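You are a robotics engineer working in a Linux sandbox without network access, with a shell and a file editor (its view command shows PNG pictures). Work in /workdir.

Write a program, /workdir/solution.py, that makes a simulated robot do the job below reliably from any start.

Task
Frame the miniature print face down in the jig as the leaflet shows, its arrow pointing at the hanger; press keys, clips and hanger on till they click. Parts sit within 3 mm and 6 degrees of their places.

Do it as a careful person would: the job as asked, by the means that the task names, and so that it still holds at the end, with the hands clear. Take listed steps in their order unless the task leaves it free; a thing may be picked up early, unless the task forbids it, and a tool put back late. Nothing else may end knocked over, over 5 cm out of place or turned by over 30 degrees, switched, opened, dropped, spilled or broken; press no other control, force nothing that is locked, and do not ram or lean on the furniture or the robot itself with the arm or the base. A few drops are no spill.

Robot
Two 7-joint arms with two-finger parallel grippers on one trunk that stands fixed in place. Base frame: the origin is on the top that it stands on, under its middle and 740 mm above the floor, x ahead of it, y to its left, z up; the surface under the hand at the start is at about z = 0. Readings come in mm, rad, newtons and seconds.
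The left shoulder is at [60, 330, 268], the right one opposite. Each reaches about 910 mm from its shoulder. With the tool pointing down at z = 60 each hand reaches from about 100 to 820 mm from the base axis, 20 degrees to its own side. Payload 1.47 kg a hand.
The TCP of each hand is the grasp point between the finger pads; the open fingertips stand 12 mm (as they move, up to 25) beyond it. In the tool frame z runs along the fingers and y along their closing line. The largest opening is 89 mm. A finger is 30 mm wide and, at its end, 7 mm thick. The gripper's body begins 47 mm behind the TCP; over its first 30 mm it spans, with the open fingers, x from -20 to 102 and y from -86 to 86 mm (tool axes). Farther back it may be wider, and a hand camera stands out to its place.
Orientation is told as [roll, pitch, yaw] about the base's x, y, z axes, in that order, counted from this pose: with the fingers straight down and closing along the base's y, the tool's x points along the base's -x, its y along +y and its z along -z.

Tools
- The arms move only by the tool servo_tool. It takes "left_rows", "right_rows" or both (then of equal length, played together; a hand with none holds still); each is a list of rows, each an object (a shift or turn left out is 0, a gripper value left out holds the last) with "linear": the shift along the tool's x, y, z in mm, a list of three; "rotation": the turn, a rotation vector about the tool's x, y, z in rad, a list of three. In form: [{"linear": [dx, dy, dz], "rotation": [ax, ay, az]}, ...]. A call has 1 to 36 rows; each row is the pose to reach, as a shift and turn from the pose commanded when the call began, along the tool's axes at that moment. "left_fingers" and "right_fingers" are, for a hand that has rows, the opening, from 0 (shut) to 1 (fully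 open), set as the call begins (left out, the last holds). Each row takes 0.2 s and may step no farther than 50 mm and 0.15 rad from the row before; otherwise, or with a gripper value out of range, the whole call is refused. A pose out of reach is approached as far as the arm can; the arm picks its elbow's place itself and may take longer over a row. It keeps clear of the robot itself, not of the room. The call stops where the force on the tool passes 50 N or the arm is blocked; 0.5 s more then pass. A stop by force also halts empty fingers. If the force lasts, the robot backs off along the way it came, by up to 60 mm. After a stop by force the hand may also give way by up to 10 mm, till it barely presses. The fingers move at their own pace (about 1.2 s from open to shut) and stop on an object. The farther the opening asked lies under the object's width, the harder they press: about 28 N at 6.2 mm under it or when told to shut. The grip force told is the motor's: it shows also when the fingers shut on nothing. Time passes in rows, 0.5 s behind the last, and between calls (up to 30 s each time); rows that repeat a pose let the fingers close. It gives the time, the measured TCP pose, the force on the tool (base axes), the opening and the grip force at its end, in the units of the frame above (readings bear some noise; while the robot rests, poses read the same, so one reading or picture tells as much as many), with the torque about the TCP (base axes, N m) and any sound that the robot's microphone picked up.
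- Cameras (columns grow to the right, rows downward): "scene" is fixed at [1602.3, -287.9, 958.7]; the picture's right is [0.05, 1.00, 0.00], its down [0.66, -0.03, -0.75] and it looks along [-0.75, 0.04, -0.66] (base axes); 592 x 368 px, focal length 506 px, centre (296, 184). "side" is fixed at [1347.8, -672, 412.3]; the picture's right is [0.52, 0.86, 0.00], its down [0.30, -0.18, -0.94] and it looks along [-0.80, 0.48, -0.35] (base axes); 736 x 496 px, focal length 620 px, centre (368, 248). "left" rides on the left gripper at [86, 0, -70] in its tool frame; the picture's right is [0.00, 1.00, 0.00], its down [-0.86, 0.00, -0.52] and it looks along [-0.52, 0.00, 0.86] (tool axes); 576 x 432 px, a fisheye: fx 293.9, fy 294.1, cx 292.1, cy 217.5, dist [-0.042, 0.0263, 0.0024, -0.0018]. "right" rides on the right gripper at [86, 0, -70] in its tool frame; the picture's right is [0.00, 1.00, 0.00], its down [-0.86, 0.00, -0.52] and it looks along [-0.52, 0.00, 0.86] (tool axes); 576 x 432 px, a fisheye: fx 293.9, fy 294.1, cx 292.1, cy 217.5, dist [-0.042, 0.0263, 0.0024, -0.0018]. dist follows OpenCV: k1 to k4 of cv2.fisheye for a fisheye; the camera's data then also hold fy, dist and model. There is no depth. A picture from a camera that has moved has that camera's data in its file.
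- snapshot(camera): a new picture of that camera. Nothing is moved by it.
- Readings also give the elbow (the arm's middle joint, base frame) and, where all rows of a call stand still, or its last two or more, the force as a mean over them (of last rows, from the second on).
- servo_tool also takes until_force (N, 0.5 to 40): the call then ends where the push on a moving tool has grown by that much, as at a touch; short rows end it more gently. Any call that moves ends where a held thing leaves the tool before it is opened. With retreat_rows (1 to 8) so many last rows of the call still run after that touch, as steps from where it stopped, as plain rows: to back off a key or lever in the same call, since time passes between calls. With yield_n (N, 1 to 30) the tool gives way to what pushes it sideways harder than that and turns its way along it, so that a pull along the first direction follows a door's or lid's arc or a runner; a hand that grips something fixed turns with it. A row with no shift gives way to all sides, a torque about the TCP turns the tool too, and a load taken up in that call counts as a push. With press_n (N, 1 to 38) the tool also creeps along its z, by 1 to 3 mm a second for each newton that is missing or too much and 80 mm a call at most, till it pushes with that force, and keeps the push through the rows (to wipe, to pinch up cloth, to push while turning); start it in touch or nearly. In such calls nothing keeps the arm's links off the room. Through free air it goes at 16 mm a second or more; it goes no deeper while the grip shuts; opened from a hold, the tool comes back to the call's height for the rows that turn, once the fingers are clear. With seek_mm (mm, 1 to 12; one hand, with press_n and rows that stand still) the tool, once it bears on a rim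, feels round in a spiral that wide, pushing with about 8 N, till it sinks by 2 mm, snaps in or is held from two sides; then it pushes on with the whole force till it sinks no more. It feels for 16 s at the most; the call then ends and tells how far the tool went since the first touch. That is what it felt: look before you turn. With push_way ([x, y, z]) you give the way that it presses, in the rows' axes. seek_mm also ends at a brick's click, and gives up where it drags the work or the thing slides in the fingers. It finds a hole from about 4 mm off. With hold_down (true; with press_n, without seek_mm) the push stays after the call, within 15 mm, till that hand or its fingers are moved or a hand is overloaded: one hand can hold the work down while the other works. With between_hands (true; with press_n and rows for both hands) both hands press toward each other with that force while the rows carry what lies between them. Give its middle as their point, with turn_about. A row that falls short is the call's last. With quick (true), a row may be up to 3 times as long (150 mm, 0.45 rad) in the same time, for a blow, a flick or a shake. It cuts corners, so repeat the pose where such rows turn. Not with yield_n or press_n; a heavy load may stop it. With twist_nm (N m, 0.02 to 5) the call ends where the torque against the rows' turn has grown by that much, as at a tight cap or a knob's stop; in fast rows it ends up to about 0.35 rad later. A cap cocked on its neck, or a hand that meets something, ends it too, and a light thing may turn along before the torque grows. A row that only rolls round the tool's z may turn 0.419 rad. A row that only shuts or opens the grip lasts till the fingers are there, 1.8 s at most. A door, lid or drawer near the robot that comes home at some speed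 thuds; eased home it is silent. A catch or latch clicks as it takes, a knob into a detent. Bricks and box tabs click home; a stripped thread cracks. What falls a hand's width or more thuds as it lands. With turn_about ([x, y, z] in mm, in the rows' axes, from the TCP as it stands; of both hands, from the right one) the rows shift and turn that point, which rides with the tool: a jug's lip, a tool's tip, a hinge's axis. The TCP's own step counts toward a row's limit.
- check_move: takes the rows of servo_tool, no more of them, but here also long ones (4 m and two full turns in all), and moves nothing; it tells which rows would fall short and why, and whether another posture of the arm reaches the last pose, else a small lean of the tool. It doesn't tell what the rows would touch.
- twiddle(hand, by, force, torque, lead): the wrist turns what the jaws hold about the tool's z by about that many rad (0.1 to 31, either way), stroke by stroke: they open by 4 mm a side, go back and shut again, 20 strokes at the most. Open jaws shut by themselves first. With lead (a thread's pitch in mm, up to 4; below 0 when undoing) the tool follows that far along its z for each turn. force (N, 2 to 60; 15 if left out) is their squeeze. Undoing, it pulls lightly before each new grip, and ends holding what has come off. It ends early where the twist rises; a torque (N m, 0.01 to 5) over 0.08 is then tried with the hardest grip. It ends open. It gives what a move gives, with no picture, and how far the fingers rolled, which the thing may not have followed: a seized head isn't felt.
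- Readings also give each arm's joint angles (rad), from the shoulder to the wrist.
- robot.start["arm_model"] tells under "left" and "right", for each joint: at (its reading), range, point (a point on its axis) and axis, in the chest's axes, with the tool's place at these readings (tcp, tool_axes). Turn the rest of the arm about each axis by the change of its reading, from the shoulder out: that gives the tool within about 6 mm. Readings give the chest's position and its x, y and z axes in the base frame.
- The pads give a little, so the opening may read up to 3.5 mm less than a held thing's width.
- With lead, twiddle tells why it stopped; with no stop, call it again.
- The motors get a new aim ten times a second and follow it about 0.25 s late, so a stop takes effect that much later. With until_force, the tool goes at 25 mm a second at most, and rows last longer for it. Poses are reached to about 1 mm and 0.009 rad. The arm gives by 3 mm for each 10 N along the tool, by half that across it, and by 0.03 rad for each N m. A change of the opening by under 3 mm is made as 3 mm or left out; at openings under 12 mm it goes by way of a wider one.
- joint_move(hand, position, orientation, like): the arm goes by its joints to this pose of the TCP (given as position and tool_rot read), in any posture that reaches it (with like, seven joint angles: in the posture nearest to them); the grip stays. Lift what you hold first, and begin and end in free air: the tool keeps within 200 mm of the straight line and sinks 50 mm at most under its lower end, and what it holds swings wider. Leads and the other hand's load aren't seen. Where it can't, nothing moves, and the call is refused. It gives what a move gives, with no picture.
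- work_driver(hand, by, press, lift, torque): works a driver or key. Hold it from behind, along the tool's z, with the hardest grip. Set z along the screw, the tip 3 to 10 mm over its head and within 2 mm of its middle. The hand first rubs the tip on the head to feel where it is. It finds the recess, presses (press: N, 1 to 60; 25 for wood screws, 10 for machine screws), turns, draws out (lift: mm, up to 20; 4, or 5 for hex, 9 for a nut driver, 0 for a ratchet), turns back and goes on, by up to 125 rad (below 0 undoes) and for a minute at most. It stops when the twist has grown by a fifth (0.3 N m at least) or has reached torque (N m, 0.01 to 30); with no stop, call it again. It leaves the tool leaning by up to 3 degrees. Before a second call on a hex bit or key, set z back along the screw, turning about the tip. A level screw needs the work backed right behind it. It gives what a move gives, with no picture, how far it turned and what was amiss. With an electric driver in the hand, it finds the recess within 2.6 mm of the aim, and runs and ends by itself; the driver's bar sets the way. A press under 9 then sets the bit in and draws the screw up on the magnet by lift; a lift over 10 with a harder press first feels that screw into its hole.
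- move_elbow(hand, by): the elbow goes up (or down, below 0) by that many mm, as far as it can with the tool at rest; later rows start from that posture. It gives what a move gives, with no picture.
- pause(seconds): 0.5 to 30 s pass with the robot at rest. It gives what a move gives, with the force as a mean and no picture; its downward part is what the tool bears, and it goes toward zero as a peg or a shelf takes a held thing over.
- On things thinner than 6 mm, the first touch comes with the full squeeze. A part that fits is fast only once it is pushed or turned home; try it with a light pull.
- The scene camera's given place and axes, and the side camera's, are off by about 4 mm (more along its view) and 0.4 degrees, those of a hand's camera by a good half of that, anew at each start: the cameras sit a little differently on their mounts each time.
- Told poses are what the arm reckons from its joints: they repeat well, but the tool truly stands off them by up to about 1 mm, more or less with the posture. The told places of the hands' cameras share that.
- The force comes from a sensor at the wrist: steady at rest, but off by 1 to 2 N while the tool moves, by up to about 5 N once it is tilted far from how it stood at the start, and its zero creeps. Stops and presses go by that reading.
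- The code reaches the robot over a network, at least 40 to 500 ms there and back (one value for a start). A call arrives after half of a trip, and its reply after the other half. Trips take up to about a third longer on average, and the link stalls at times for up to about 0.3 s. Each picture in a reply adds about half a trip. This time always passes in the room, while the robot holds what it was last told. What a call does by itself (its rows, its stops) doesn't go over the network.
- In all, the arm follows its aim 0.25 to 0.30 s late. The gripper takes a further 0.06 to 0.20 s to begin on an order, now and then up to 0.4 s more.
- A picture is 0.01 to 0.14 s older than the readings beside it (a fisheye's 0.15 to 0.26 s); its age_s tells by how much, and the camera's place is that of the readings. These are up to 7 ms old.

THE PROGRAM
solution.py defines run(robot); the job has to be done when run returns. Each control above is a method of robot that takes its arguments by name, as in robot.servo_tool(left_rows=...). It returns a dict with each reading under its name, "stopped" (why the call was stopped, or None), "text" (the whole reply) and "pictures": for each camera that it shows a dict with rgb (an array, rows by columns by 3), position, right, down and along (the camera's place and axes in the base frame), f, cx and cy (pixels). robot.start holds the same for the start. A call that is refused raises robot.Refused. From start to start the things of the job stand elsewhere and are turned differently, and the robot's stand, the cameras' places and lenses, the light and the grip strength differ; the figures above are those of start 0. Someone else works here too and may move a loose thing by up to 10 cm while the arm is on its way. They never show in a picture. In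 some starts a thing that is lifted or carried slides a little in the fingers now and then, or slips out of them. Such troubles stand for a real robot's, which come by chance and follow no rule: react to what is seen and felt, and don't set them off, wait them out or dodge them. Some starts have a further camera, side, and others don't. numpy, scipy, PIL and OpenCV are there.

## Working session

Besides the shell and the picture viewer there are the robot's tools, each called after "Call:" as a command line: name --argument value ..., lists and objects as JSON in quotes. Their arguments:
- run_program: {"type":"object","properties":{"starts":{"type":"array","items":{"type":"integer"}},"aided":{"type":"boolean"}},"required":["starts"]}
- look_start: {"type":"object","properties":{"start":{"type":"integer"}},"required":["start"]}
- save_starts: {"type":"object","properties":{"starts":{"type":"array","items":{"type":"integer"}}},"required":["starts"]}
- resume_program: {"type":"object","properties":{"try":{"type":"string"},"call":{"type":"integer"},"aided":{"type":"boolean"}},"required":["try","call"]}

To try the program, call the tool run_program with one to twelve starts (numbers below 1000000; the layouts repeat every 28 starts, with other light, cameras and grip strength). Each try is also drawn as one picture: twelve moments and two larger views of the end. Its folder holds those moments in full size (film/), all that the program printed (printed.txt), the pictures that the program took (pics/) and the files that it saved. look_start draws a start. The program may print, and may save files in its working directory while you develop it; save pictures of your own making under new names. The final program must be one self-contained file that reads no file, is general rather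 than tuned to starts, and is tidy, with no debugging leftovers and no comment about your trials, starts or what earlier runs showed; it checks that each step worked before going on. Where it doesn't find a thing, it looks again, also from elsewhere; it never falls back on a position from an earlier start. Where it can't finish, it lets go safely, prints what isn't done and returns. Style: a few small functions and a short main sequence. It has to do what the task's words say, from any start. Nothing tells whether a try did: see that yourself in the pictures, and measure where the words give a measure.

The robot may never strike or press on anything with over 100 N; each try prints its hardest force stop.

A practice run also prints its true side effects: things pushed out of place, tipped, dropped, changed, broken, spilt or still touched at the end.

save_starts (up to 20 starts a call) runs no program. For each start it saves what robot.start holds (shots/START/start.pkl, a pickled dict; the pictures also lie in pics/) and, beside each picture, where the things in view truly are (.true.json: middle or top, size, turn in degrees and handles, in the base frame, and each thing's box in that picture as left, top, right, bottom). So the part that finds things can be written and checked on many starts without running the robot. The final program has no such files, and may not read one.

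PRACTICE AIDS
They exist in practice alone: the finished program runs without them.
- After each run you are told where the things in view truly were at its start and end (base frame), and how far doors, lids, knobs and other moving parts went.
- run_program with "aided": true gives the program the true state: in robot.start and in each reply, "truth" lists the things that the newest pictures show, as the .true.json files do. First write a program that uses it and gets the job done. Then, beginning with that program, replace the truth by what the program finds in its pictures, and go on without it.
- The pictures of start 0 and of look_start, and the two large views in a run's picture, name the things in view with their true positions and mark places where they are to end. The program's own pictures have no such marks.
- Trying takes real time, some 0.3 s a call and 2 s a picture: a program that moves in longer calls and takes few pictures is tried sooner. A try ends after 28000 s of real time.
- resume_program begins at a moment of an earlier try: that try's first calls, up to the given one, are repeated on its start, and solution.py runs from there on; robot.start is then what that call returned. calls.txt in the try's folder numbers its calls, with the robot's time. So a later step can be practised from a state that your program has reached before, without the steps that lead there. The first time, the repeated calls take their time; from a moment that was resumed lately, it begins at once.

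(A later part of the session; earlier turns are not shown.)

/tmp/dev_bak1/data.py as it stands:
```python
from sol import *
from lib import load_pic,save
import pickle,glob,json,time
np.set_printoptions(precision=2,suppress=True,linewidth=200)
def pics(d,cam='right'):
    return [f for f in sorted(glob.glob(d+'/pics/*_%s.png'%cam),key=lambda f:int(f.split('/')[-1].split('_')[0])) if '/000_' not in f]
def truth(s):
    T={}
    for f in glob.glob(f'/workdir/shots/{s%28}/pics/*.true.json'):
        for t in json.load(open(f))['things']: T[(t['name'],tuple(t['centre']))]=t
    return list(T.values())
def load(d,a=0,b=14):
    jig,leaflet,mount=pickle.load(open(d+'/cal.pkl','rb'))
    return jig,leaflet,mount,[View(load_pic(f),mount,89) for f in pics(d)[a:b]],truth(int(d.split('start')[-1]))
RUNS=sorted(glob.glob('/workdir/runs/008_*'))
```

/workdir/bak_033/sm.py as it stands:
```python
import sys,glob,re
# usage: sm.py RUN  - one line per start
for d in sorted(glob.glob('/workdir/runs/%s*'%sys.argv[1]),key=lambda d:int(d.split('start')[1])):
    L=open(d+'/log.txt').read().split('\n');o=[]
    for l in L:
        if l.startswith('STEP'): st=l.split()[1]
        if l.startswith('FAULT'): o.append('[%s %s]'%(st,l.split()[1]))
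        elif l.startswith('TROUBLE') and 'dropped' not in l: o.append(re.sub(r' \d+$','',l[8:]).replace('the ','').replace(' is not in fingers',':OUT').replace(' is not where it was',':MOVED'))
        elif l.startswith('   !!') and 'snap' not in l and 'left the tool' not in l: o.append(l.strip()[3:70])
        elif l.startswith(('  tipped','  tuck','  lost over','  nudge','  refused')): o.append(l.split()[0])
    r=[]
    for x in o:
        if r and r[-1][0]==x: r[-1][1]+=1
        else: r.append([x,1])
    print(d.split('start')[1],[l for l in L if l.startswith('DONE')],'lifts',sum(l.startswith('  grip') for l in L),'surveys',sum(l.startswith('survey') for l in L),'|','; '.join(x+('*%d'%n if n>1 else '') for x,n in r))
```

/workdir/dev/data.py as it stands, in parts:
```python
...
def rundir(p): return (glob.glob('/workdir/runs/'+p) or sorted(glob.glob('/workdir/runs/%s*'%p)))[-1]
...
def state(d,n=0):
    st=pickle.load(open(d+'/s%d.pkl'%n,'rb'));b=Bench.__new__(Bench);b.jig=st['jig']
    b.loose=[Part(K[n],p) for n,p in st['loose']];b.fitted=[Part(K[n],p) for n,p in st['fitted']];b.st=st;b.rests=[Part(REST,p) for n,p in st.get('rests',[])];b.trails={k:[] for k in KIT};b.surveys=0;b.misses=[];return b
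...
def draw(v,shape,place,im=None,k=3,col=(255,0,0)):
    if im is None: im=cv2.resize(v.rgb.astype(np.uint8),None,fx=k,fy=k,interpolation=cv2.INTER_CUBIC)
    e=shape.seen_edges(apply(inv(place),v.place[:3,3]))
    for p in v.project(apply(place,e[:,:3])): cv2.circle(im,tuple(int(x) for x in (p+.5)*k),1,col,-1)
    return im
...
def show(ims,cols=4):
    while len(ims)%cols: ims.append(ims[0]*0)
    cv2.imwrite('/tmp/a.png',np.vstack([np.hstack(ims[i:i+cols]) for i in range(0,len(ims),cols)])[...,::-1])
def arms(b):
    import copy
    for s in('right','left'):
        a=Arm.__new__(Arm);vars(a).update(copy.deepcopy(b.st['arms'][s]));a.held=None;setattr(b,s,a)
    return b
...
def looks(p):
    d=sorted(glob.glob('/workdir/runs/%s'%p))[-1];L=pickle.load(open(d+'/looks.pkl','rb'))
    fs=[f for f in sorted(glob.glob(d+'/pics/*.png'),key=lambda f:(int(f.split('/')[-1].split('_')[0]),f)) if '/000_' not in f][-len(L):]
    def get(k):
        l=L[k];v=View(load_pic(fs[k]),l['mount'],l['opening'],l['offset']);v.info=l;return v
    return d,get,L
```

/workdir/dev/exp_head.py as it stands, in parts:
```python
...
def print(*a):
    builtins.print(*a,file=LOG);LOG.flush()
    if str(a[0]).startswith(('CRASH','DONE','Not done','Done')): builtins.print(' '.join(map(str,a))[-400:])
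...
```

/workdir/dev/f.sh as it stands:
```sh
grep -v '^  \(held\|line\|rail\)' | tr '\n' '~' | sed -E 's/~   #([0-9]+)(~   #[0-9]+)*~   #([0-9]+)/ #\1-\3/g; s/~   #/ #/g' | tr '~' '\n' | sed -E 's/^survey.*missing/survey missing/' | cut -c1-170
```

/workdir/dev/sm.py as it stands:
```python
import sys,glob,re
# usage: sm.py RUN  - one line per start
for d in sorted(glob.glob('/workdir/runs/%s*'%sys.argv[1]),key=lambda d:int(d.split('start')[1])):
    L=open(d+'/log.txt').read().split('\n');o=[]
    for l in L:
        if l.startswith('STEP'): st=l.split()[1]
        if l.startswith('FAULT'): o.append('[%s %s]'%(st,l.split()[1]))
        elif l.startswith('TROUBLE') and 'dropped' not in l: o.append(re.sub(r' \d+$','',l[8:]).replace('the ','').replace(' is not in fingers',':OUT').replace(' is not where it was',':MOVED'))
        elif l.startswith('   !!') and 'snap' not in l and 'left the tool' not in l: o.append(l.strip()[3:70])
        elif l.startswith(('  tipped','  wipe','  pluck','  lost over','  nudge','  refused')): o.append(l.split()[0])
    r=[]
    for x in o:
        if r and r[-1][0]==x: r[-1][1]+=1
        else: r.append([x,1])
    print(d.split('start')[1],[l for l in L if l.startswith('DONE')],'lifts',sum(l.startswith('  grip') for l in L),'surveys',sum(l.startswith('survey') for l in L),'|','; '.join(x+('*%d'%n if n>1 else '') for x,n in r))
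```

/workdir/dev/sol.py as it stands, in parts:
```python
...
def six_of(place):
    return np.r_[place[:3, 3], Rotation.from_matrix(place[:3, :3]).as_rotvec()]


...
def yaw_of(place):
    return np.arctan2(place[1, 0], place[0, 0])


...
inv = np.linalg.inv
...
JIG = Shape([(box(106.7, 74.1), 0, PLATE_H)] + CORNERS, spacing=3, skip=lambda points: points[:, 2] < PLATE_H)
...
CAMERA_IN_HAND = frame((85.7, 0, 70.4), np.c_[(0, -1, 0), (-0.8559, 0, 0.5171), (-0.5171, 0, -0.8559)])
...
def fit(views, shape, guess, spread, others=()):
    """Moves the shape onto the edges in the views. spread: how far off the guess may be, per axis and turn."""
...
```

Call:
run_program --starts '[28,29,30,31,32,33,34,35,36,37,39,47]'

```text
start 28: the program ran to its end; ended at 1516 s after 950 calls; force stops 0; side effects: none; picture: runs/035_start28/film.png
truly, at the start (base frame, mm): short frame rail middle [723.0, -551.0, 21.0], turned 32.0 degrees; long frame rail middle [737.0, -387.0, 21.0], turned 135.0 degrees; short frame rail middle [229.0, -56.0, 21.0], turned 86.0 degrees; long frame rail middle [537.0, -100.0, 21.0], turned -137.0 degrees; clear pane middle [580.0, -424.0, 18.0], turned 135.0 degrees; window mat middle [647.0, -491.0, 18.0], turned 135.0 degrees; miniature print middle [368.0, -212.0, 18.0], turned 135.0 degrees; backing board middle [361.0, -148.0, 24.0], turned -12.0 degrees; butterfly key middle [588.0, -131.0, 16.0], turned 119.0 degrees; butterfly key middle [828.0, -474.0, 16.0], turned -94.0 degrees; butterfly key middle [701.0, -193.0, 16.0], turned -72.0 degrees; butterfly key middle [507.0, 1.0, 16.0], turned 148.0 degrees; brass clip middle [783.0, -315.0, 15.0], turned -110.0 degrees; brass clip middle [893.0, -426.0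, 15.0], turned -105.0 degrees; brass clip middle [333.0, 40.0, 15.0], turned 127.0 degrees; brass clip middle [435.0, 22.0, 15.0], turned 108.0 degrees
truly, at the end (base frame, mm): short frame rail middle [478.0, -313.0, 35.0], turned -45.0 degrees; long frame rail middle [501.0, -233.0, 35.0], turned -135.0 degrees; short frame rail middle [582.0, -210.0, 35.0], turned 135.0 degrees; long frame rail middle [560.0, -290.0, 35.0], turned 45.0 degrees; clear pane middle [531.0, -261.0, 28.0], turned -45.0 degrees; window mat middle [529.0, -262.0, 30.0], turned 135.0 degrees; miniature print middle [529.0, -261.0, 32.0], turned -45.0 degrees; backing board middle [529.0, -261.0, 39.0], turned 135.0 degrees; butterfly key middle [615.0, -238.0, 34.0], turned 45.0 degrees; butterfly key middle [446.0, -284.0, 34.0], turned -135.0 degrees; butterfly key middle [554.0, -177.0, 34.0], turned 135.0 degrees; butterfly key middle [507.0, -345.0, 34.0], turned -45.0 degrees; brass clip middle [578.0, -214.0, 47.0], turned 136.0 degrees; brass clip middle [483.0, -308.0, 47.0], turned -45.0 degrees; brass clip middle [555.0, -285.0, 47.0], turned 45.0 degrees; brass clip middle [506.0, -237.0, 47.0], turned -134.0 degrees
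DONE 17 []

start 29: the program ran to its end; ended at 1434 s after 862 calls; force stops 0; side effects: none; picture: runs/035_start29/film.png
truly, at the start (base frame, mm): short frame rail middle [718.0, -537.0, 21.0], turned 45.0 degrees; long frame rail middle [737.0, -387.0, 21.0], turned 135.0 degrees; short frame rail middle [225.0, -65.0, 21.0], turned -49.0 degrees; long frame rail middle [339.0, -10.0, 21.0], turned 133.0 degrees; clear pane middle [580.0, -424.0, 18.0], turned 135.0 degrees; window mat middle [647.0, -491.0, 18.0], turned 135.0 degrees; miniature print middle [368.0, -212.0, 20.0], turned 135.0 degrees; backing board middle [322.0, -162.0, 21.0], turned 35.0 degrees; butterfly key middle [684.0, -207.0, 16.0], turned 35.0 degrees; butterfly key middle [659.0, -155.0, 16.0], turned 66.0 degrees; butterfly key middle [550.0, -49.0, 16.0], turned 97.0 degrees; butterfly key middle [462.0, -54.0, 16.0], turned 61.0 degrees; brass clip middle [743.0, -325.0, 15.0], turned 176.0 degrees; brass clip middle [826.0, -355.0, 15.0], turned -58.0 degrees; brass clip middle [381.0, 23.0, 15.0], turned -1.0 degrees; brass clip middle [602.0, -113.0, 15.0], turned 97.0 degrees
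truly, at the end (base frame, mm): short frame rail middle [718.0, -537.0, 21.0], turned 45.0 degrees; long frame rail middle [692.0, -304.0, 21.0], turned 67.0 degrees; short frame rail middle [225.0, -65.0, 21.0], turned -49.0 degrees; long frame rail middle [560.0, -290.0, 35.0], turned 45.0 degrees; clear pane middle [580.0, -424.0, 18.0], turned 135.0 degrees; window mat middle [647.0, -491.0, 18.0], turned 135.0 degrees; miniature print middle [368.0, -212.0, 19.0], turned 135.0 degrees; backing board middle [322.0, -162.0, 21.0], turned 35.0 degrees; butterfly key middle [684.0, -207.0, 16.0], turned 35.0 degrees; butterfly key middle [659.0, -155.0, 16.0], turned 66.0 degrees; butterfly key middle [550.0, -49.0, 16.0], turned 97.0 degrees; butterfly key middle [462.0, -54.0, 16.0], turned 61.0 degrees; brass clip middle [743.0, -325.0, 15.0], turned 176.0 degrees; brass clip middle [826.0, -355.0, 15.0], turned -58.0 degrees; brass clip middle [381.0, 23.0, 15.0], turned -1.0 degrees; brass clip middle [602.0, -113.0, 15.0], turned 97.0 degrees
Not done the long rail is not in its place
DONE 0 []

start 30: the program ran to its end; ended at 1108 s after 653 calls; force stops 0; side effects: none; picture: runs/035_start30/film.png
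truly, at the start (base frame, mm): short frame rail middle [738.0, -546.0, 21.0], turned 37.0 degrees; long frame rail middle [786.0, -417.0, 21.0], turned -34.0 degrees; short frame rail middle [259.0, -9.0, 21.0], turned 48.0 degrees; long frame rail middle [405.0, -55.0, 21.0], turned 135.0 degrees; clear pane middle [580.0, -424.0, 18.0], turned 135.0 degrees; window mat middle [647.0, -491.0, 18.0], turned 135.0 degrees; miniature print middle [368.0, -212.0, 18.0], turned 135.0 degrees; backing board middle [301.0, -145.0, 23.0], turned 135.0 degrees; butterfly key middle [763.0, -283.0, 16.0], turned 120.0 degrees; butterfly key middle [893.0, -413.0, 16.0], turned 57.0 degrees; butterfly key middle [477.0, -63.0, 16.0], turned -63.0 degrees; butterfly key middle [369.0, -92.0, 16.0], turned -38.0 degrees; brass clip middle [667.0, -316.0, 15.0], turned 62.0 degrees; brass clip middle [660.0, -391.0, 15.0], turned -134.0 degrees; brass clip middle [602.0, -96.0, 15.0], turned -136.0 degrees; brass clip middle [522.0, -127.0, 15.0], turned -45.0 degrees
truly, at the end (base frame, mm): short frame rail middle [478.0, -313.0, 35.0], turned -45.0 degrees; long frame rail middle [502.0, -233.0, 35.0], turned -135.0 degrees; short frame rail middle [582.0, -210.0, 35.0], turned 135.0 degrees; long frame rail middle [560.0, -290.0, 35.0], turned 45.0 degrees; clear pane middle [531.0, -261.0, 28.0], turned -45.0 degrees; window mat middle [530.0, -261.0, 30.0], turned -45.0 degrees; miniature print middle [530.0, -261.0, 32.0], turned -45.0 degrees; backing board middle [529.0, -261.0, 39.0], turned 135.0 degrees; butterfly key middle [507.0, -345.0, 34.0], turned -45.0 degrees; butterfly key middle [446.0, -284.0, 34.0], turned 44.0 degrees; butterfly key middle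 [554.0, -178.0, 34.0], turned 133.0 degrees; butterfly key middle [615.0, -238.0, 34.0], turned -135.0 degrees; brass clip middle [506.0, -237.0, 47.0], turned -134.0 degrees; brass clip middle [555.0, -285.0, 47.0], turned 45.0 degrees; brass clip middle [578.0, -214.0, 47.0], turned 135.0 degrees; brass clip middle [483.0, -308.0, 47.0], turned -45.0 degrees
DONE 17 []

start 31: the program ran to its end; ended at 1206 s after 667 calls; force stops 0; side effects: none; picture: runs/035_start31/film.png
truly, at the start (base frame, mm): short frame rail middle [763.0, -536.0, 21.0], turned -66.0 degrees; long frame rail middle [737.0, -387.0, 21.0], turned 135.0 degrees; short frame rail middle [216.0, -62.0, 21.0], turned 62.0 degrees; long frame rail middle [405.0, -55.0, 21.0], turned 135.0 degrees; clear pane middle [580.0, -424.0, 18.0], turned 135.0 degrees; window mat middle [647.0, -491.0, 18.0], turned 135.0 degrees; miniature print middle [368.0, -212.0, 18.0], turned 135.0 degrees; backing board middle [327.0, -167.0, 24.0], turned -162.0 degrees; butterfly key middle [683.0, -566.0, 16.0], turned 84.0 degrees; butterfly key middle [876.0, -437.0, 16.0], turned 97.0 degrees; butterfly key middle [460.0, 2.0, 16.0], turned 19.0 degrees; butterfly key middle [670.0, -181.0, 16.0], turned -9.0 degrees; brass clip middle [693.0, -407.0, 15.0], turned -178.0 degrees; brass clip middle [799.0, -342.0, 15.0], turned -84.0 degrees; brass clip middle [392.0, -111.0, 15.0], turned -89.0 degrees; brass clip middle [440.0, 80.0, 15.0], turned -137.0 degrees
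truly, at the end (base frame, mm): short frame rail middle [478.0, -313.0, 35.0], turned -45.0 degrees; long frame rail middle [560.0, -290.0, 35.0], turned 45.0 degrees; short frame rail middle [582.0, -209.0, 35.0], turned 135.0 degrees; long frame rail middle [501.0, -233.0, 35.0], turned -135.0 degrees; clear pane middle [531.0, -261.0, 28.0], turned -45.0 degrees; window mat middle [530.0, -261.0, 30.0], turned -45.0 degrees; miniature print middle [529.0, -261.0, 32.0], turned -45.0 degrees; backing board middle [529.0, -261.0, 39.0], turned 135.0 degrees; butterfly key middle [615.0, -238.0, 34.0], turned 45.0 degrees; butterfly key middle [446.0, -284.0, 34.0], turned 45.0 degrees; butterfly key middle [507.0, -345.0, 34.0], turned -45.0 degrees; butterfly key middle [554.0, -177.0, 34.0], turned 138.0 degrees; brass clip middle [577.0, -214.0, 47.0], turned 135.0 degrees; brass clip middle [483.0, -308.0, 47.0], turned -45.0 degrees; brass clip middle [506.0, -238.0, 47.0], turned -136.0 degrees; brass clip middle [555.0, -285.0, 47.0], turned 45.0 degrees
DONE 17 []

start 32: the program ran to its end; ended at 1147 s after 773 calls; force stops 0; side effects: none; picture: runs/035_start32/film.png
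truly, at the start (base frame, mm): short frame rail middle [719.0, -571.0, 21.0], turned -14.0 degrees; long frame rail middle [737.0, -387.0, 21.0], turned 135.0 degrees; short frame rail middle [239.0, -97.0, 21.0], turned -135.0 degrees; long frame rail middle [320.0, 13.0, 21.0], turned -43.0 degrees; clear pane middle [580.0, -424.0, 18.0], turned 135.0 degrees; window mat middle [647.0, -491.0, 18.0], turned 135.0 degrees; miniature print middle [368.0, -212.0, 18.0], turned 135.0 degrees; backing board middle [342.0, -148.0, 23.0], turned 69.0 degrees; butterfly key middle [815.0, -309.0, 16.0], turned -124.0 degrees; butterfly key middle [803.0, -503.0, 16.0], turned 111.0 degrees; butterfly key middle [582.0, -73.0, 16.0], turned 175.0 degrees; butterfly key middle [602.0, -139.0, 16.0], turned -9.0 degrees; brass clip middle [851.0, -343.0, 15.0], turned -1.0 degrees; brass clip middle [635.0, -310.0, 15.0], turned 137.0 degrees; brass clip middle [491.0, -146.0, 15.0], turned 161.0 degrees; brass clip middle [465.0, -34.0, 15.0], turned 110.0 degrees
truly, at the end (base frame, mm): short frame rail middle [478.0, -313.0, 35.0], turned -45.0 degrees; long frame rail middle [501.0, -233.0, 35.0], turned -135.0 degrees; short frame rail middle [582.0, -209.0, 35.0], turned 135.0 degrees; long frame rail middle [559.0, -290.0, 35.0], turned 45.0 degrees; clear pane middle [530.0, -261.0, 28.0], turned -45.0 degrees; window mat middle [529.0, -261.0, 30.0], turned -45.0 degrees; miniature print middle [529.0, -262.0, 32.0], turned -45.0 degrees; backing board middle [529.0, -262.0, 39.0], turned 135.0 degrees; butterfly key middle [614.0, -239.0, 34.0], turned -135.0 degrees; butterfly key middle [446.0, -285.0, 34.0], turned 45.0 degrees; butterfly key middle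 [553.0, -177.0, 34.0], turned 135.0 degrees; butterfly key middle [507.0, -345.0, 34.0], turned 135.0 degrees; brass clip middle [483.0, -309.0, 47.0], turned -45.0 degrees; brass clip middle [506.0, -238.0, 47.0], turned -135.0 degrees; brass clip middle [577.0, -214.0, 47.0], turned 136.0 degrees; brass clip middle [554.0, -286.0, 47.0], turned 45.0 degrees
DONE 17 []

start 33: the program ran to its end; ended at 1020 s after 694 calls; force stops 0; side effects: none; picture: runs/035_start33/film.png
truly, at the start (base frame, mm): short frame rail middle [744.0, -571.0, 21.0], turned 161.0 degrees; long frame rail middle [737.0, -387.0, 21.0], turned 135.0 degrees; short frame rail middle [243.0, -104.0, 21.0], turned 32.0 degrees; long frame rail middle [405.0, -55.0, 21.0], turned 135.0 degrees; clear pane middle [580.0, -424.0, 18.0], turned 135.0 degrees; window mat middle [647.0, -491.0, 18.0], turned 135.0 degrees; miniature print middle [368.0, -212.0, 18.0], turned 135.0 degrees; backing board middle [318.0, -167.0, 23.0], turned -11.0 degrees; butterfly key middle [530.0, -106.0, 16.0], turned 143.0 degrees; butterfly key middle [742.0, -331.0, 16.0], turned 53.0 degrees; butterfly key middle [646.0, -122.0, 16.0], turned 162.0 degrees; butterfly key middle [664.0, -203.0, 16.0], turned -159.0 degrees; brass clip middle [679.0, -157.0, 15.0], turned 20.0 degrees; brass clip middle [795.0, -317.0, 15.0], turned 112.0 degrees; brass clip middle [471.0, -30.0, 15.0], turned 12.0 degrees; brass clip middle [437.0, 8.0, 15.0], turned -127.0 degrees
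truly, at the end (base frame, mm): short frame rail middle [479.0, -313.0, 35.0], turned -45.0 degrees; long frame rail middle [501.0, -233.0, 35.0], turned -135.0 degrees; short frame rail middle [582.0, -210.0, 35.0], turned 135.0 degrees; long frame rail middle [560.0, -290.0, 35.0], turned 45.0 degrees; clear pane middle [531.0, -262.0, 28.0], turned -45.0 degrees; window mat middle [530.0, -262.0, 30.0], turned -45.0 degrees; miniature print middle [529.0, -262.0, 32.0], turned -45.0 degrees; backing board middle [529.0, -262.0, 39.0], turned 135.0 degrees; butterfly key middle [507.0, -346.0, 34.0], turned -43.0 degrees; butterfly key middle [446.0, -284.0, 34.0], turned 44.0 degrees; butterfly key middle [615.0, -239.0, 34.0], turned 45.0 degrees; butterfly key middle [554.0, -178.0, 34.0], turned 135.0 degrees; brass clip middle [577.0, -214.0, 47.0], turned 135.0 degrees; brass clip middle [483.0, -309.0, 47.0], turned -44.0 degrees; brass clip middle [506.0, -238.0, 47.0], turned -136.0 degrees; brass clip middle [555.0, -285.0, 47.0], turned 44.0 degrees
DONE 17 []

start 34: the program ran to its end; ended at 1182 s after 746 calls; force stops 0; side effects: none; picture: runs/035_start34/film.png
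truly, at the start (base frame, mm): short frame rail middle [689.0, -537.0, 21.0], turned -132.0 degrees; long frame rail middle [715.0, -397.0, 21.0], turned 119.0 degrees; short frame rail middle [255.0, -21.0, 21.0], turned 125.0 degrees; long frame rail middle [405.0, -55.0, 21.0], turned 135.0 degrees; clear pane middle [580.0, -424.0, 18.0], turned 135.0 degrees; window mat middle [647.0, -491.0, 18.0], turned 135.0 degrees; miniature print middle [368.0, -212.0, 18.0], turned 135.0 degrees; backing board middle [381.0, -187.0, 25.0], turned 132.0 degrees; butterfly key middle [694.0, -281.0, 16.0], turned -62.0 degrees; butterfly key middle [595.0, -109.0, 16.0], turned 151.0 degrees; butterfly key middle [499.0, -20.0, 16.0], turned -47.0 degrees; butterfly key middle [217.0, -81.0, 16.0], turned 117.0 degrees; brass clip middle [749.0, -568.0, 15.0], turned -108.0 degrees; brass clip middle [879.0, -382.0, 15.0], turned 48.0 degrees; brass clip middle [464.0, 4.0, 15.0], turned 135.0 degrees; brass clip middle [332.0, 47.0, 15.0], turned 129.0 degrees
truly, at the end (base frame, mm): short frame rail middle [478.0, -313.0, 35.0], turned -45.0 degrees; long frame rail middle [559.0, -290.0, 35.0], turned 45.0 degrees; short frame rail middle [582.0, -210.0, 35.0], turned 135.0 degrees; long frame rail middle [501.0, -233.0, 35.0], turned -135.0 degrees; clear pane middle [531.0, -262.0, 28.0], turned -45.0 degrees; window mat middle [529.0, -261.0, 30.0], turned -45.0 degrees; miniature print middle [529.0, -261.0, 32.0], turned -45.0 degrees; backing board middle [529.0, -261.0, 39.0], turned 135.0 degrees; butterfly key middle [554.0, -177.0, 34.0], turned 135.0 degrees; butterfly key middle [614.0, -238.0, 34.0], turned 45.0 degrees; butterfly key middle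 [507.0, -345.0, 34.0], turned 134.0 degrees; butterfly key middle [446.0, -284.0, 34.0], turned 45.0 degrees; brass clip middle [578.0, -214.0, 47.0], turned 136.0 degrees; brass clip middle [483.0, -308.0, 47.0], turned -45.0 degrees; brass clip middle [506.0, -237.0, 47.0], turned -133.0 degrees; brass clip middle [555.0, -285.0, 47.0], turned 44.0 degrees
DONE 17 []

start 35: the program ran to its end; ended at 1141 s after 711 calls; force stops 0; side effects: none; picture: runs/035_start35/film.png
truly, at the start (base frame, mm): short frame rail middle [663.0, -592.0, 21.0], turned -135.0 degrees; long frame rail middle [702.0, -422.0, 21.0], turned 135.0 degrees; short frame rail middle [153.0, -115.0, 21.0], turned 107.0 degrees; long frame rail middle [369.0, -90.0, 21.0], turned 135.0 degrees; clear pane middle [545.0, -459.0, 18.0], turned 135.0 degrees; window mat middle [612.0, -527.0, 18.0], turned 135.0 degrees; miniature print middle [334.0, -248.0, 18.0], turned 137.0 degrees; backing board middle [292.0, -195.0, 21.0], turned 146.0 degrees; butterfly key middle [639.0, -430.0, 16.0], turned -5.0 degrees; butterfly key middle [606.0, -338.0, 16.0], turned -101.0 degrees; butterfly key middle [528.0, -87.0, 16.0], turned 150.0 degrees; butterfly key middle [561.0, -120.0, 16.0], turned -101.0 degrees; brass clip middle [807.0, -441.0, 15.0], turned 39.0 degrees; brass clip middle [874.0, -421.0, 15.0], turned -110.0 degrees; brass clip middle [485.0, -70.0, 15.0], turned 165.0 degrees; brass clip middle [294.0, 10.0, 15.0], turned 71.0 degrees
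truly, at the end (base frame, mm): short frame rail middle [443.0, -349.0, 35.0], turned -45.0 degrees; long frame rail middle [524.0, -326.0, 35.0], turned 45.0 degrees; short frame rail middle [547.0, -245.0, 35.0], turned 135.0 degrees; long frame rail middle [466.0, -268.0, 35.0], turned -135.0 degrees; clear pane middle [496.0, -296.0, 28.0], turned -45.0 degrees; window mat middle [494.0, -296.0, 30.0], turned -45.0 degrees; miniature print middle [494.0, -297.0, 32.0], turned -45.0 degrees; backing board middle [494.0, -297.0, 39.0], turned 135.0 degrees; butterfly key middle [518.0, -212.0, 34.0], turned -45.0 degrees; butterfly key middle [472.0, -381.0, 34.0], turned 135.0 degrees; butterfly key middle [411.0, -319.0, 34.0], turned 46.0 degrees; butterfly key middle [579.0, -274.0, 34.0], turned -135.0 degrees; brass clip middle [542.0, -249.0, 47.0], turned 134.0 degrees; brass clip middle [448.0, -344.0, 47.0], turned -45.0 degrees; brass clip middle [471.0, -273.0, 47.0], turned -136.0 degrees; brass clip middle [519.0, -321.0, 47.0], turned 45.0 degrees
DONE 17 []

start 36: the program ran to its end; ended at 1248 s after 822 calls; force stops 0; side effects: none; picture: runs/035_start36/film.png
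truly, at the start (base frame, mm): short frame rail middle [749.0, -546.0, 21.0], turned 110.0 degrees; long frame rail middle [857.0, -447.0, 21.0], turned -159.0 degrees; short frame rail middle [229.0, -62.0, 21.0], turned 94.0 degrees; long frame rail middle [405.0, -55.0, 21.0], turned 135.0 degrees; clear pane middle [580.0, -424.0, 18.0], turned 135.0 degrees; window mat middle [647.0, -491.0, 18.0], turned 135.0 degrees; miniature print middle [368.0, -212.0, 18.0], turned 135.0 degrees; backing board middle [389.0, 111.0, 21.0], turned 131.0 degrees; butterfly key middle [648.0, -189.0, 16.0], turned -22.0 degrees; butterfly key middle [691.0, -167.0, 16.0], turned -7.0 degrees; butterfly key middle [594.0, -133.0, 16.0], turned 118.0 degrees; butterfly key middle [474.0, -39.0, 16.0], turned 68.0 degrees; brass clip middle [686.0, -297.0, 15.0], turned 133.0 degrees; brass clip middle [809.0, -366.0, 15.0], turned 154.0 degrees; brass clip middle [384.0, -103.0, 15.0], turned -160.0 degrees; brass clip middle [290.0, 7.0, 15.0], turned 61.0 degrees
truly, at the end (base frame, mm): short frame rail middle [478.0, -313.0, 35.0], turned -45.0 degrees; long frame rail middle [502.0, -233.0, 35.0], turned -135.0 degrees; short frame rail middle [583.0, -210.0, 35.0], turned 135.0 degrees; long frame rail middle [560.0, -290.0, 35.0], turned 45.0 degrees; clear pane middle [531.0, -261.0, 28.0], turned -45.0 degrees; window mat middle [530.0, -261.0, 30.0], turned -45.0 degrees; miniature print middle [529.0, -262.0, 32.0], turned -45.0 degrees; backing board middle [529.0, -261.0, 39.0], turned 135.0 degrees; butterfly key middle [615.0, -238.0, 34.0], turned -135.0 degrees; butterfly key middle [554.0, -177.0, 34.0], turned 134.0 degrees; butterfly key middle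 [446.0, -284.0, 34.0], turned 45.0 degrees; butterfly key middle [507.0, -345.0, 34.0], turned -45.0 degrees; brass clip middle [555.0, -285.0, 47.0], turned 45.0 degrees; brass clip middle [483.0, -308.0, 47.0], turned -45.0 degrees; brass clip middle [578.0, -214.0, 47.0], turned 136.0 degrees; brass clip middle [506.0, -237.0, 47.0], turned -134.0 degrees
DONE 17 []

start 37: the program ran to its end; ended at 1279 s after 746 calls; force stops 0; side effects: none; picture: runs/035_start37/film.png
truly, at the start (base frame, mm): short frame rail middle [698.0, -557.0, 21.0], turned -135.0 degrees; long frame rail middle [763.0, -306.0, 21.0], turned -135.0 degrees; short frame rail middle [224.0, -65.0, 21.0], turned -163.0 degrees; long frame rail middle [405.0, -55.0, 21.0], turned 135.0 degrees; clear pane middle [580.0, -424.0, 18.0], turned 135.0 degrees; window mat middle [647.0, -491.0, 18.0], turned 135.0 degrees; miniature print middle [368.0, -212.0, 18.0], turned 135.0 degrees; backing board middle [381.0, -167.0, 25.0], turned -161.0 degrees; butterfly key middle [840.0, -473.0, 16.0], turned -131.0 degrees; butterfly key middle [818.0, -388.0, 16.0], turned -131.0 degrees; butterfly key middle [623.0, -157.0, 16.0], turned -160.0 degrees; butterfly key middle [267.0, -147.0, 16.0], turned 149.0 degrees; brass clip middle [690.0, -222.0, 15.0], turned -67.0 degrees; brass clip middle [684.0, -274.0, 15.0], turned -154.0 degrees; brass clip middle [501.0, -134.0, 15.0], turned 88.0 degrees; brass clip middle [480.0, -53.0, 15.0], turned 131.0 degrees
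truly, at the end (base frame, mm): short frame rail middle [478.0, -313.0, 35.0], turned -45.0 degrees; long frame rail middle [560.0, -290.0, 35.0], turned 45.0 degrees; short frame rail middle [582.0, -210.0, 35.0], turned 135.0 degrees; long frame rail middle [501.0, -233.0, 35.0], turned -135.0 degrees; clear pane middle [531.0, -261.0, 28.0], turned -45.0 degrees; window mat middle [530.0, -262.0, 30.0], turned -45.0 degrees; miniature print middle [530.0, -262.0, 32.0], turned -45.0 degrees; backing board middle [529.0, -262.0, 39.0], turned 135.0 degrees; butterfly key middle [446.0, -284.0, 34.0], turned -136.0 degrees; butterfly key middle [507.0, -345.0, 34.0], turned 135.0 degrees; butterfly key middle [554.0, -178.0, 34.0], turned 135.0 degrees; butterfly key middle [615.0, -238.0, 34.0], turned 44.0 degrees; brass clip middle [506.0, -238.0, 47.0], turned -136.0 degrees; brass clip middle [578.0, -214.0, 47.0], turned 136.0 degrees; brass clip middle [483.0, -308.0, 47.0], turned -44.0 degrees; brass clip middle [555.0, -285.0, 47.0], turned 45.0 degrees
DONE 17 []

start 39: the program ran to its end; ended at 1062 s after 721 calls; force stops 0; side effects: none; picture: runs/035_start39/film.png
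truly, at the start (base frame, mm): short frame rail middle [751.0, -561.0, 21.0], turned 131.0 degrees; long frame rail middle [737.0, -387.0, 21.0], turned 135.0 degrees; short frame rail middle [239.0, -97.0, 21.0], turned -135.0 degrees; long frame rail middle [371.0, -28.0, 21.0], turned -39.0 degrees; clear pane middle [580.0, -424.0, 18.0], turned 135.0 degrees; window mat middle [647.0, -491.0, 18.0], turned 135.0 degrees; miniature print middle [368.0, -212.0, 20.0], turned 135.0 degrees; backing board middle [340.0, -185.0, 23.0], turned 31.0 degrees; butterfly key middle [667.0, -213.0, 16.0], turned -139.0 degrees; butterfly key middle [658.0, -298.0, 16.0], turned -11.0 degrees; butterfly key middle [613.0, -114.0, 16.0], turned 6.0 degrees; butterfly key middle [288.0, -23.0, 16.0], turned 103.0 degrees; brass clip middle [618.0, -338.0, 15.0], turned 89.0 degrees; brass clip middle [715.0, -246.0, 15.0], turned 5.0 degrees; brass clip middle [515.0, -38.0, 15.0], turned -102.0 degrees; brass clip middle [483.0, 7.0, 15.0], turned 16.0 degrees
truly, at the end (base frame, mm): short frame rail middle [478.0, -313.0, 35.0], turned -45.0 degrees; long frame rail middle [502.0, -233.0, 35.0], turned -135.0 degrees; short frame rail middle [583.0, -210.0, 35.0], turned 135.0 degrees; long frame rail middle [560.0, -290.0, 35.0], turned 45.0 degrees; clear pane middle [531.0, -261.0, 28.0], turned -45.0 degrees; window mat middle [530.0, -262.0, 30.0], turned -45.0 degrees; miniature print middle [530.0, -261.0, 32.0], turned -45.0 degrees; backing board middle [529.0, -261.0, 39.0], turned 135.0 degrees; butterfly key middle [446.0, -284.0, 34.0], turned -135.0 degrees; butterfly key middle [554.0, -177.0, 34.0], turned 135.0 degrees; butterfly key middle [507.0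, -345.0, 34.0], turned -44.0 degrees; butterfly key middle [615.0, -238.0, 34.0], turned 44.0 degrees; brass clip middle [578.0, -214.0, 47.0], turned 135.0 degrees; brass clip middle [555.0, -285.0, 47.0], turned 45.0 degrees; brass clip middle [483.0, -308.0, 47.0], turned -45.0 degrees; brass clip middle [506.0, -237.0, 47.0], turned -134.0 degrees
DONE 17 []

start 47: the program ran to its end; ended at 1282 s after 838 calls; force stops 0; side effects: none; picture: runs/035_start47/film.png
truly, at the start (base frame, mm): short frame rail middle [719.0, -556.0, 21.0], turned 20.0 degrees; long frame rail middle [750.0, -393.0, 21.0], turned 126.0 degrees; short frame rail middle [255.0, -48.0, 21.0], turned -16.0 degrees; long frame rail middle [405.0, -55.0, 21.0], turned 135.0 degrees; clear pane middle [580.0, -424.0, 18.0], turned 135.0 degrees; window mat middle [647.0, -491.0, 18.0], turned 135.0 degrees; miniature print middle [368.0, -212.0, 18.0], turned 135.0 degrees; backing board middle [301.0, -145.0, 23.0], turned 135.0 degrees; butterfly key middle [767.0, -283.0, 16.0], turned 89.0 degrees; butterfly key middle [699.0, -194.0, 16.0], turned 99.0 degrees; butterfly key middle [475.0, -165.0, 16.0], turned 139.0 degrees; butterfly key middle [519.0, 2.0, 16.0], turned 103.0 degrees; brass clip middle [884.0, -431.0, 15.0], turned -49.0 degrees; brass clip middle [666.0, -260.0, 15.0], turned 135.0 degrees; brass clip middle [438.0, 73.0, 15.0], turned -53.0 degrees; brass clip middle [520.0, -90.0, 15.0], turned -129.0 degrees
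truly, at the end (base frame, mm): short frame rail middle [478.0, -313.0, 35.0], turned -45.0 degrees; long frame rail middle [501.0, -233.0, 35.0], turned -135.0 degrees; short frame rail middle [582.0, -209.0, 35.0], turned 135.0 degrees; long frame rail middle [559.0, -290.0, 35.0], turned 45.0 degrees; clear pane middle [531.0, -261.0, 28.0], turned -45.0 degrees; window mat middle [530.0, -261.0, 30.0], turned -45.0 degrees; miniature print middle [529.0, -261.0, 32.0], turned -45.0 degrees; backing board middle [529.0, -261.0, 39.0], turned 135.0 degrees; butterfly key middle [446.0, -284.0, 34.0], turned 45.0 degrees; butterfly key middle [553.0, -177.0, 34.0], turned -44.0 degrees; butterfly key middle [507.0, -345.0, 34.0], turned -43.0 degrees; butterfly key middle [614.0, -238.0, 34.0], turned 45.0 degrees; brass clip middle [483.0, -308.0, 47.0], turned -45.0 degrees; brass clip middle [577.0, -214.0, 47.0], turned 135.0 degrees; brass clip middle [506.0, -237.0, 47.0], turned -134.0 degrees; brass clip middle [555.0, -285.0, 47.0], turned 45.0 degrees
DONE 17 []
```

```bash
cd /workdir/dev; python3 sm.py 035; head -c 1800 ../runs/035_start29/log.txt
```

```text
28 ['DONE 17 []'] lifts 25 surveys 7 | right arm was stopped on its way*2; mat:OUT; pluck; hanger has slipped in fingers
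29 ['DONE 0 []'] lifts 15 surveys 15 | long rail is not in its place*8
30 ['DONE 17 []'] lifts 20 surveys 2 | long rail:OUT; refused
31 ['DONE 17 []'] lifts 21 surveys 2 | 
32 ['DONE 17 []'] lifts 22 surveys 3 | long rail:MOVED
33 ['DONE 17 []'] lifts 20 surveys 2 | refused*2
34 ['DONE 17 []'] lifts 21 surveys 3 | right arm was stopped on its way
35 ['DONE 17 []'] lifts 21 surveys 3 | short rail:OUT; backing:OUT
36 ['DONE 17 []'] lifts 22 surveys 3 | right arm was stopped on its way; wipe*4; clip:OUT
37 ['DONE 17 []'] lifts 22 surveys 3 | short rail:OUT
39 ['DONE 17 []'] lifts 20 surveys 3 | right arm was stopped on its way
47 ['DONE 17 []'] lifts 24 surveys 5 | key:OUT; tipped; clip:OUT
   #0
   #1
   #2
   #3
   #4
   #5
leaflet 2 0.81426644 [-7.47  7.16 -6.06  0.01  0.01 -0.  ]
   #6
   #7
   #8
   #9
   #10
   #11
   #12
   #13
   #14
   #15
gone []
survey long rai:0.71 long rai:0.63 short ra:0.72 short ra:0.65 backing:0.64 mat:0.75 face-up :0.29 pane:0.57 hanger:0.70 clip:0.66 clip:0.62 clip:0.61 clip:0.56 key:0.62 key:0.60 key:0.58 key:0.51 missing []
STEP 0 long rail call 51
   #16
  pick long rail support 0.93 [ 3.65  4.49 -0.21 -0.  ] cost 0.0 tilt 0.0 width 30 twist -0.44
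  grip 30.0 18.3 [-0.33  0.36  0.31] twist -0.414
   #17
  held  0.92 [-0.08  1.9  -0.11 -0.   -0.4   0.07] 0.71 [ 0.49  1.39 -3.7  -0.    3.3  -0.41]
   #18
  held  0.91 [ 0.01 -0.01  0.03  0.   -0.03 -0.02] 0.91 [ 0.01 -0.    0.02  0.   -0.02 -0.02]
  line 0.92/204 base [ 3.39 -0.11  0.22 -0.17] miss [-3.87  0.62  3.44  0.1  -0.12  0.21]
   #19
  held  0.91 [-0.   -0.    0.02  0.    0.    0.  ] 0.91 [-0.01 -0.   -0.    0.    0.01  0.  ]
  line 0.92/213 base [ 4.12 -0.25  0.31 -0.03] miss [-0.76 -0.07  0.28  0.14 -0.11  0.  ]
   #20
  held  0.91 [-0.01  0.01  0.    0.    0.01 -0.01] 0.91 [-0.02  0.01 -0.02  0.    0.02 -0.01]
  line 0.92/213 base [ 4.13 -0.33  0.25  0.04] miss [-0.06  0.21 -0.01  0.13 -0.13 -0.02]
  lower 0 0.9 0.08662209266452692 [0.22 0.98]
   #21
  result long rail 0.97/339 [ 4.34  0.08  0.09  0.02 -0.06 -0.05]
TROUBLE the long rail is not in its place 79
   #22
   #23
   #24
   #25
   #26
   #27
   #28
   #29
   #30
   #31
   #32
gone []
survey long rai:0.63 short ra:0.72 short ra:0.65 backing:0.64 mat:0.75 face-up :0.29 pane:0.57 hanger:0.70 clip:0.66 clip:0.62 clip:0.61 clip:0.56 key:0.62 key:0.60 key:0.58 key:0.51 long rai:0.39 missing []
   #33
  pick long rail support 0.90 [-0.23  0.15 -0.29 -0.  ] cost 0.0 tilt 0.0 width 30 twist 0.002
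  grip 30.0 1
```

```bash
cd /workdir/dev; cat > t.py <<'EOF'
from data import *
d,get,L=looks('035_start29');b=arms(state(d,0))
print('jig',b.jig[:3,3],yaw_of(b.jig)*57.3,'mount',six_of(inv(CAMERA_IN_HAND)@b.right.mount)*S)
for s in (28,30,31,32,33,34,36,37,39,47):
    c=arms(state(rundir('035_start%d'%s),0));print(s,c.jig[:3,3],'%.2f'%(yaw_of(c.jig)*57.3),six_of(inv(CAMERA_IN_HAND)@c.right.mount)*S)
ims=[]
for k in range(4):
    v=get(k);v.place=v.hand@b.right.mount
    f=fit([v],JIG,b.jig,(.01,.01,0,0,0,0));print(f.support)
    ims.append(cv2.resize(draw(v,JIG,b.jig,k=2),None,fx=.65,fy=.65,interpolation=cv2.INTER_AREA))
show(ims,2)
EOF
python3 t.py; for s in 28 30 34 35 36 37 39 47; do echo "== $s"; cat ../runs/035_start$s/log.txt | sh f.sh | grep -B2 -A1 '^TROUBLE' | grep -v '^--' | cut -c1-130 | sed 's/stopped in row//; s/; the commanded.*//; s/  */ /g' | grep -v '^ grip'; done
```

```text
jig [ 526.82 -260.57    9.  ] 45.00657726582919 mount [ 0.91  0.96  1.29 -0.24 -0.06 -0.08]
28 [ 530.5 -261.4    9. ] 44.66 [-1.45  1.38  1.78 -0.19 -0.02  0.14]
30 [ 530.71 -261.44    9.  ] 44.79 [-0.71  2.29  2.35 -0.16 -0.2  -0.06]
31 [ 530.43 -261.01    9.  ] 44.92 [ 1.93 -1.13  0.26 -0.03  0.14 -0.04]
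32 [ 530.57 -262.02    9.  ] 45.02 [ 0.06 -1.97  4.56 -0.38  0.03  0.06]
33 [ 530.47 -261.79    9.  ] 44.93 [ 0.58  0.5   3.37 -0.13  0.05 -0.13]
34 [ 531.02 -262.02    9.  ] 44.98 [ 0.29 -0.12  1.8   0.1   0.33  0.01]
36 [ 530.55 -261.2     9.  ] 45.08 [-1.52  1.29  0.6  -0.24  0.27  0.2 ]
37 [ 529.74 -262.32    9.  ] 44.62 [1.73 0.42 2.94 0.01 0.   0.09]
39 [ 530.09 -261.33    9.  ] 45.31 [ 1.13  0.39 -0.32  0.08 -0.01 -0.23]
47 [ 530.53 -261.51    9.  ] 45.22 [ 1.99  1.81 -1.58 -0.24  0.31  0.04]
0.42694396
0.117860585
0.5708939
0.92574257
== 28
 !! ['stopped (right hand): the held thing left the tool
TROUBLE the right arm was stopped on its way 326 #64
 lost at [ 604.24 -354.75 75.59] #65-74
 spot 3.079267306968619
 !! [' 4 (right hand): the held thing left the tool
TROUBLE the right arm was stopped on its way 386 #80
 lost at [460.12 -87.03 29.05] #81-90
 pick mat support 0.91 [ 0.28 0.2 -0.12 -0. ] cost 10.2 tilt 0.3 width 55 twist 0.024
TROUBLE the mat is not in the fingers 429 #92
 lost at [465.56 -85.22 9.07] #93-102
 pick hanger support 0.93 [0.36 0.64 0.1 0.01] cost 0.0 tilt 0.0 width 12 twist 0.009
TROUBLE the hanger has slipped in the fingers 872 #185
 spot 1.4264006088893704
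== 30
 pick long rail support 0.96 [-0.1 -0.04 0.21 -0. ] cost 1.7 tilt 0.5 width 30 twist -0.866
TROUBLE the long rail is not in the fingers 84 #22
 lost at [ 784.63 -418.65 9.21] #23-32
== 34
 !! ['stopped (right hand): the held thing left the tool
TROUBLE the right arm was stopped on its way 87 #23
 lost at [415.04 -62.76 67.11] #24-33
== 35
 pick short rail support 0.89 [ 0.01 -0.07 0.2 -0. ] cost 0.0 tilt 0.0 width 30 twist -0.501
TROUBLE the short rail is not in the fingers 136 #33
 lost at [ 661.23 -589.67 9.2 ] #34-43
 !! [' 6 (right hand): the held thing left the tool
TROUBLE the backing is not in the fingers 426 #87
 lost at [ 291.83 -193.83 65.07] #88-97
== 36
 !! ['stopped (right hand): the held thing left the tool
TROUBLE the right arm was stopped on its way 206 #46
 lost at [510.86 -92.09 66.58] #47-56
 !! [' 6 (right hand): the held thing left the tool
TROUBLE the clip is not in the fingers 615 #120
 lost at [380.98 -93.99 59. ] #121-130
== 37
 pick short rail support 0.90 [-0.86 0.51 0.13 -0. ] cost 0.0 tilt 0.0 width 30 twist -0.031
TROUBLE the short rail is not in the fingers 142 #35
 lost at [ 695.89 -555.7 9.13] #36-45
== 39
 !! ['stopped (right hand): the held thing left the tool
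TROUBLE the right arm was stopped on its way 224 #49
 lost at [ 453.77 -184.42 67.25] #50-59
== 47
 !! [' 6 (right hand): the held thing left the tool
TROUBLE the key is not in the fingers 280 #54
 lost at [ 767.54 -283.42 59.93] #55-64
 pick clip support 0.90 [ 0.81 -0.56 0.13 -0.01] cost 0.0 tilt 0.0 width 12 twist 0.024
TROUBLE the clip is not in the fingers 606 #125
 lost at [430.64 67.45 9.13] #126-135
```

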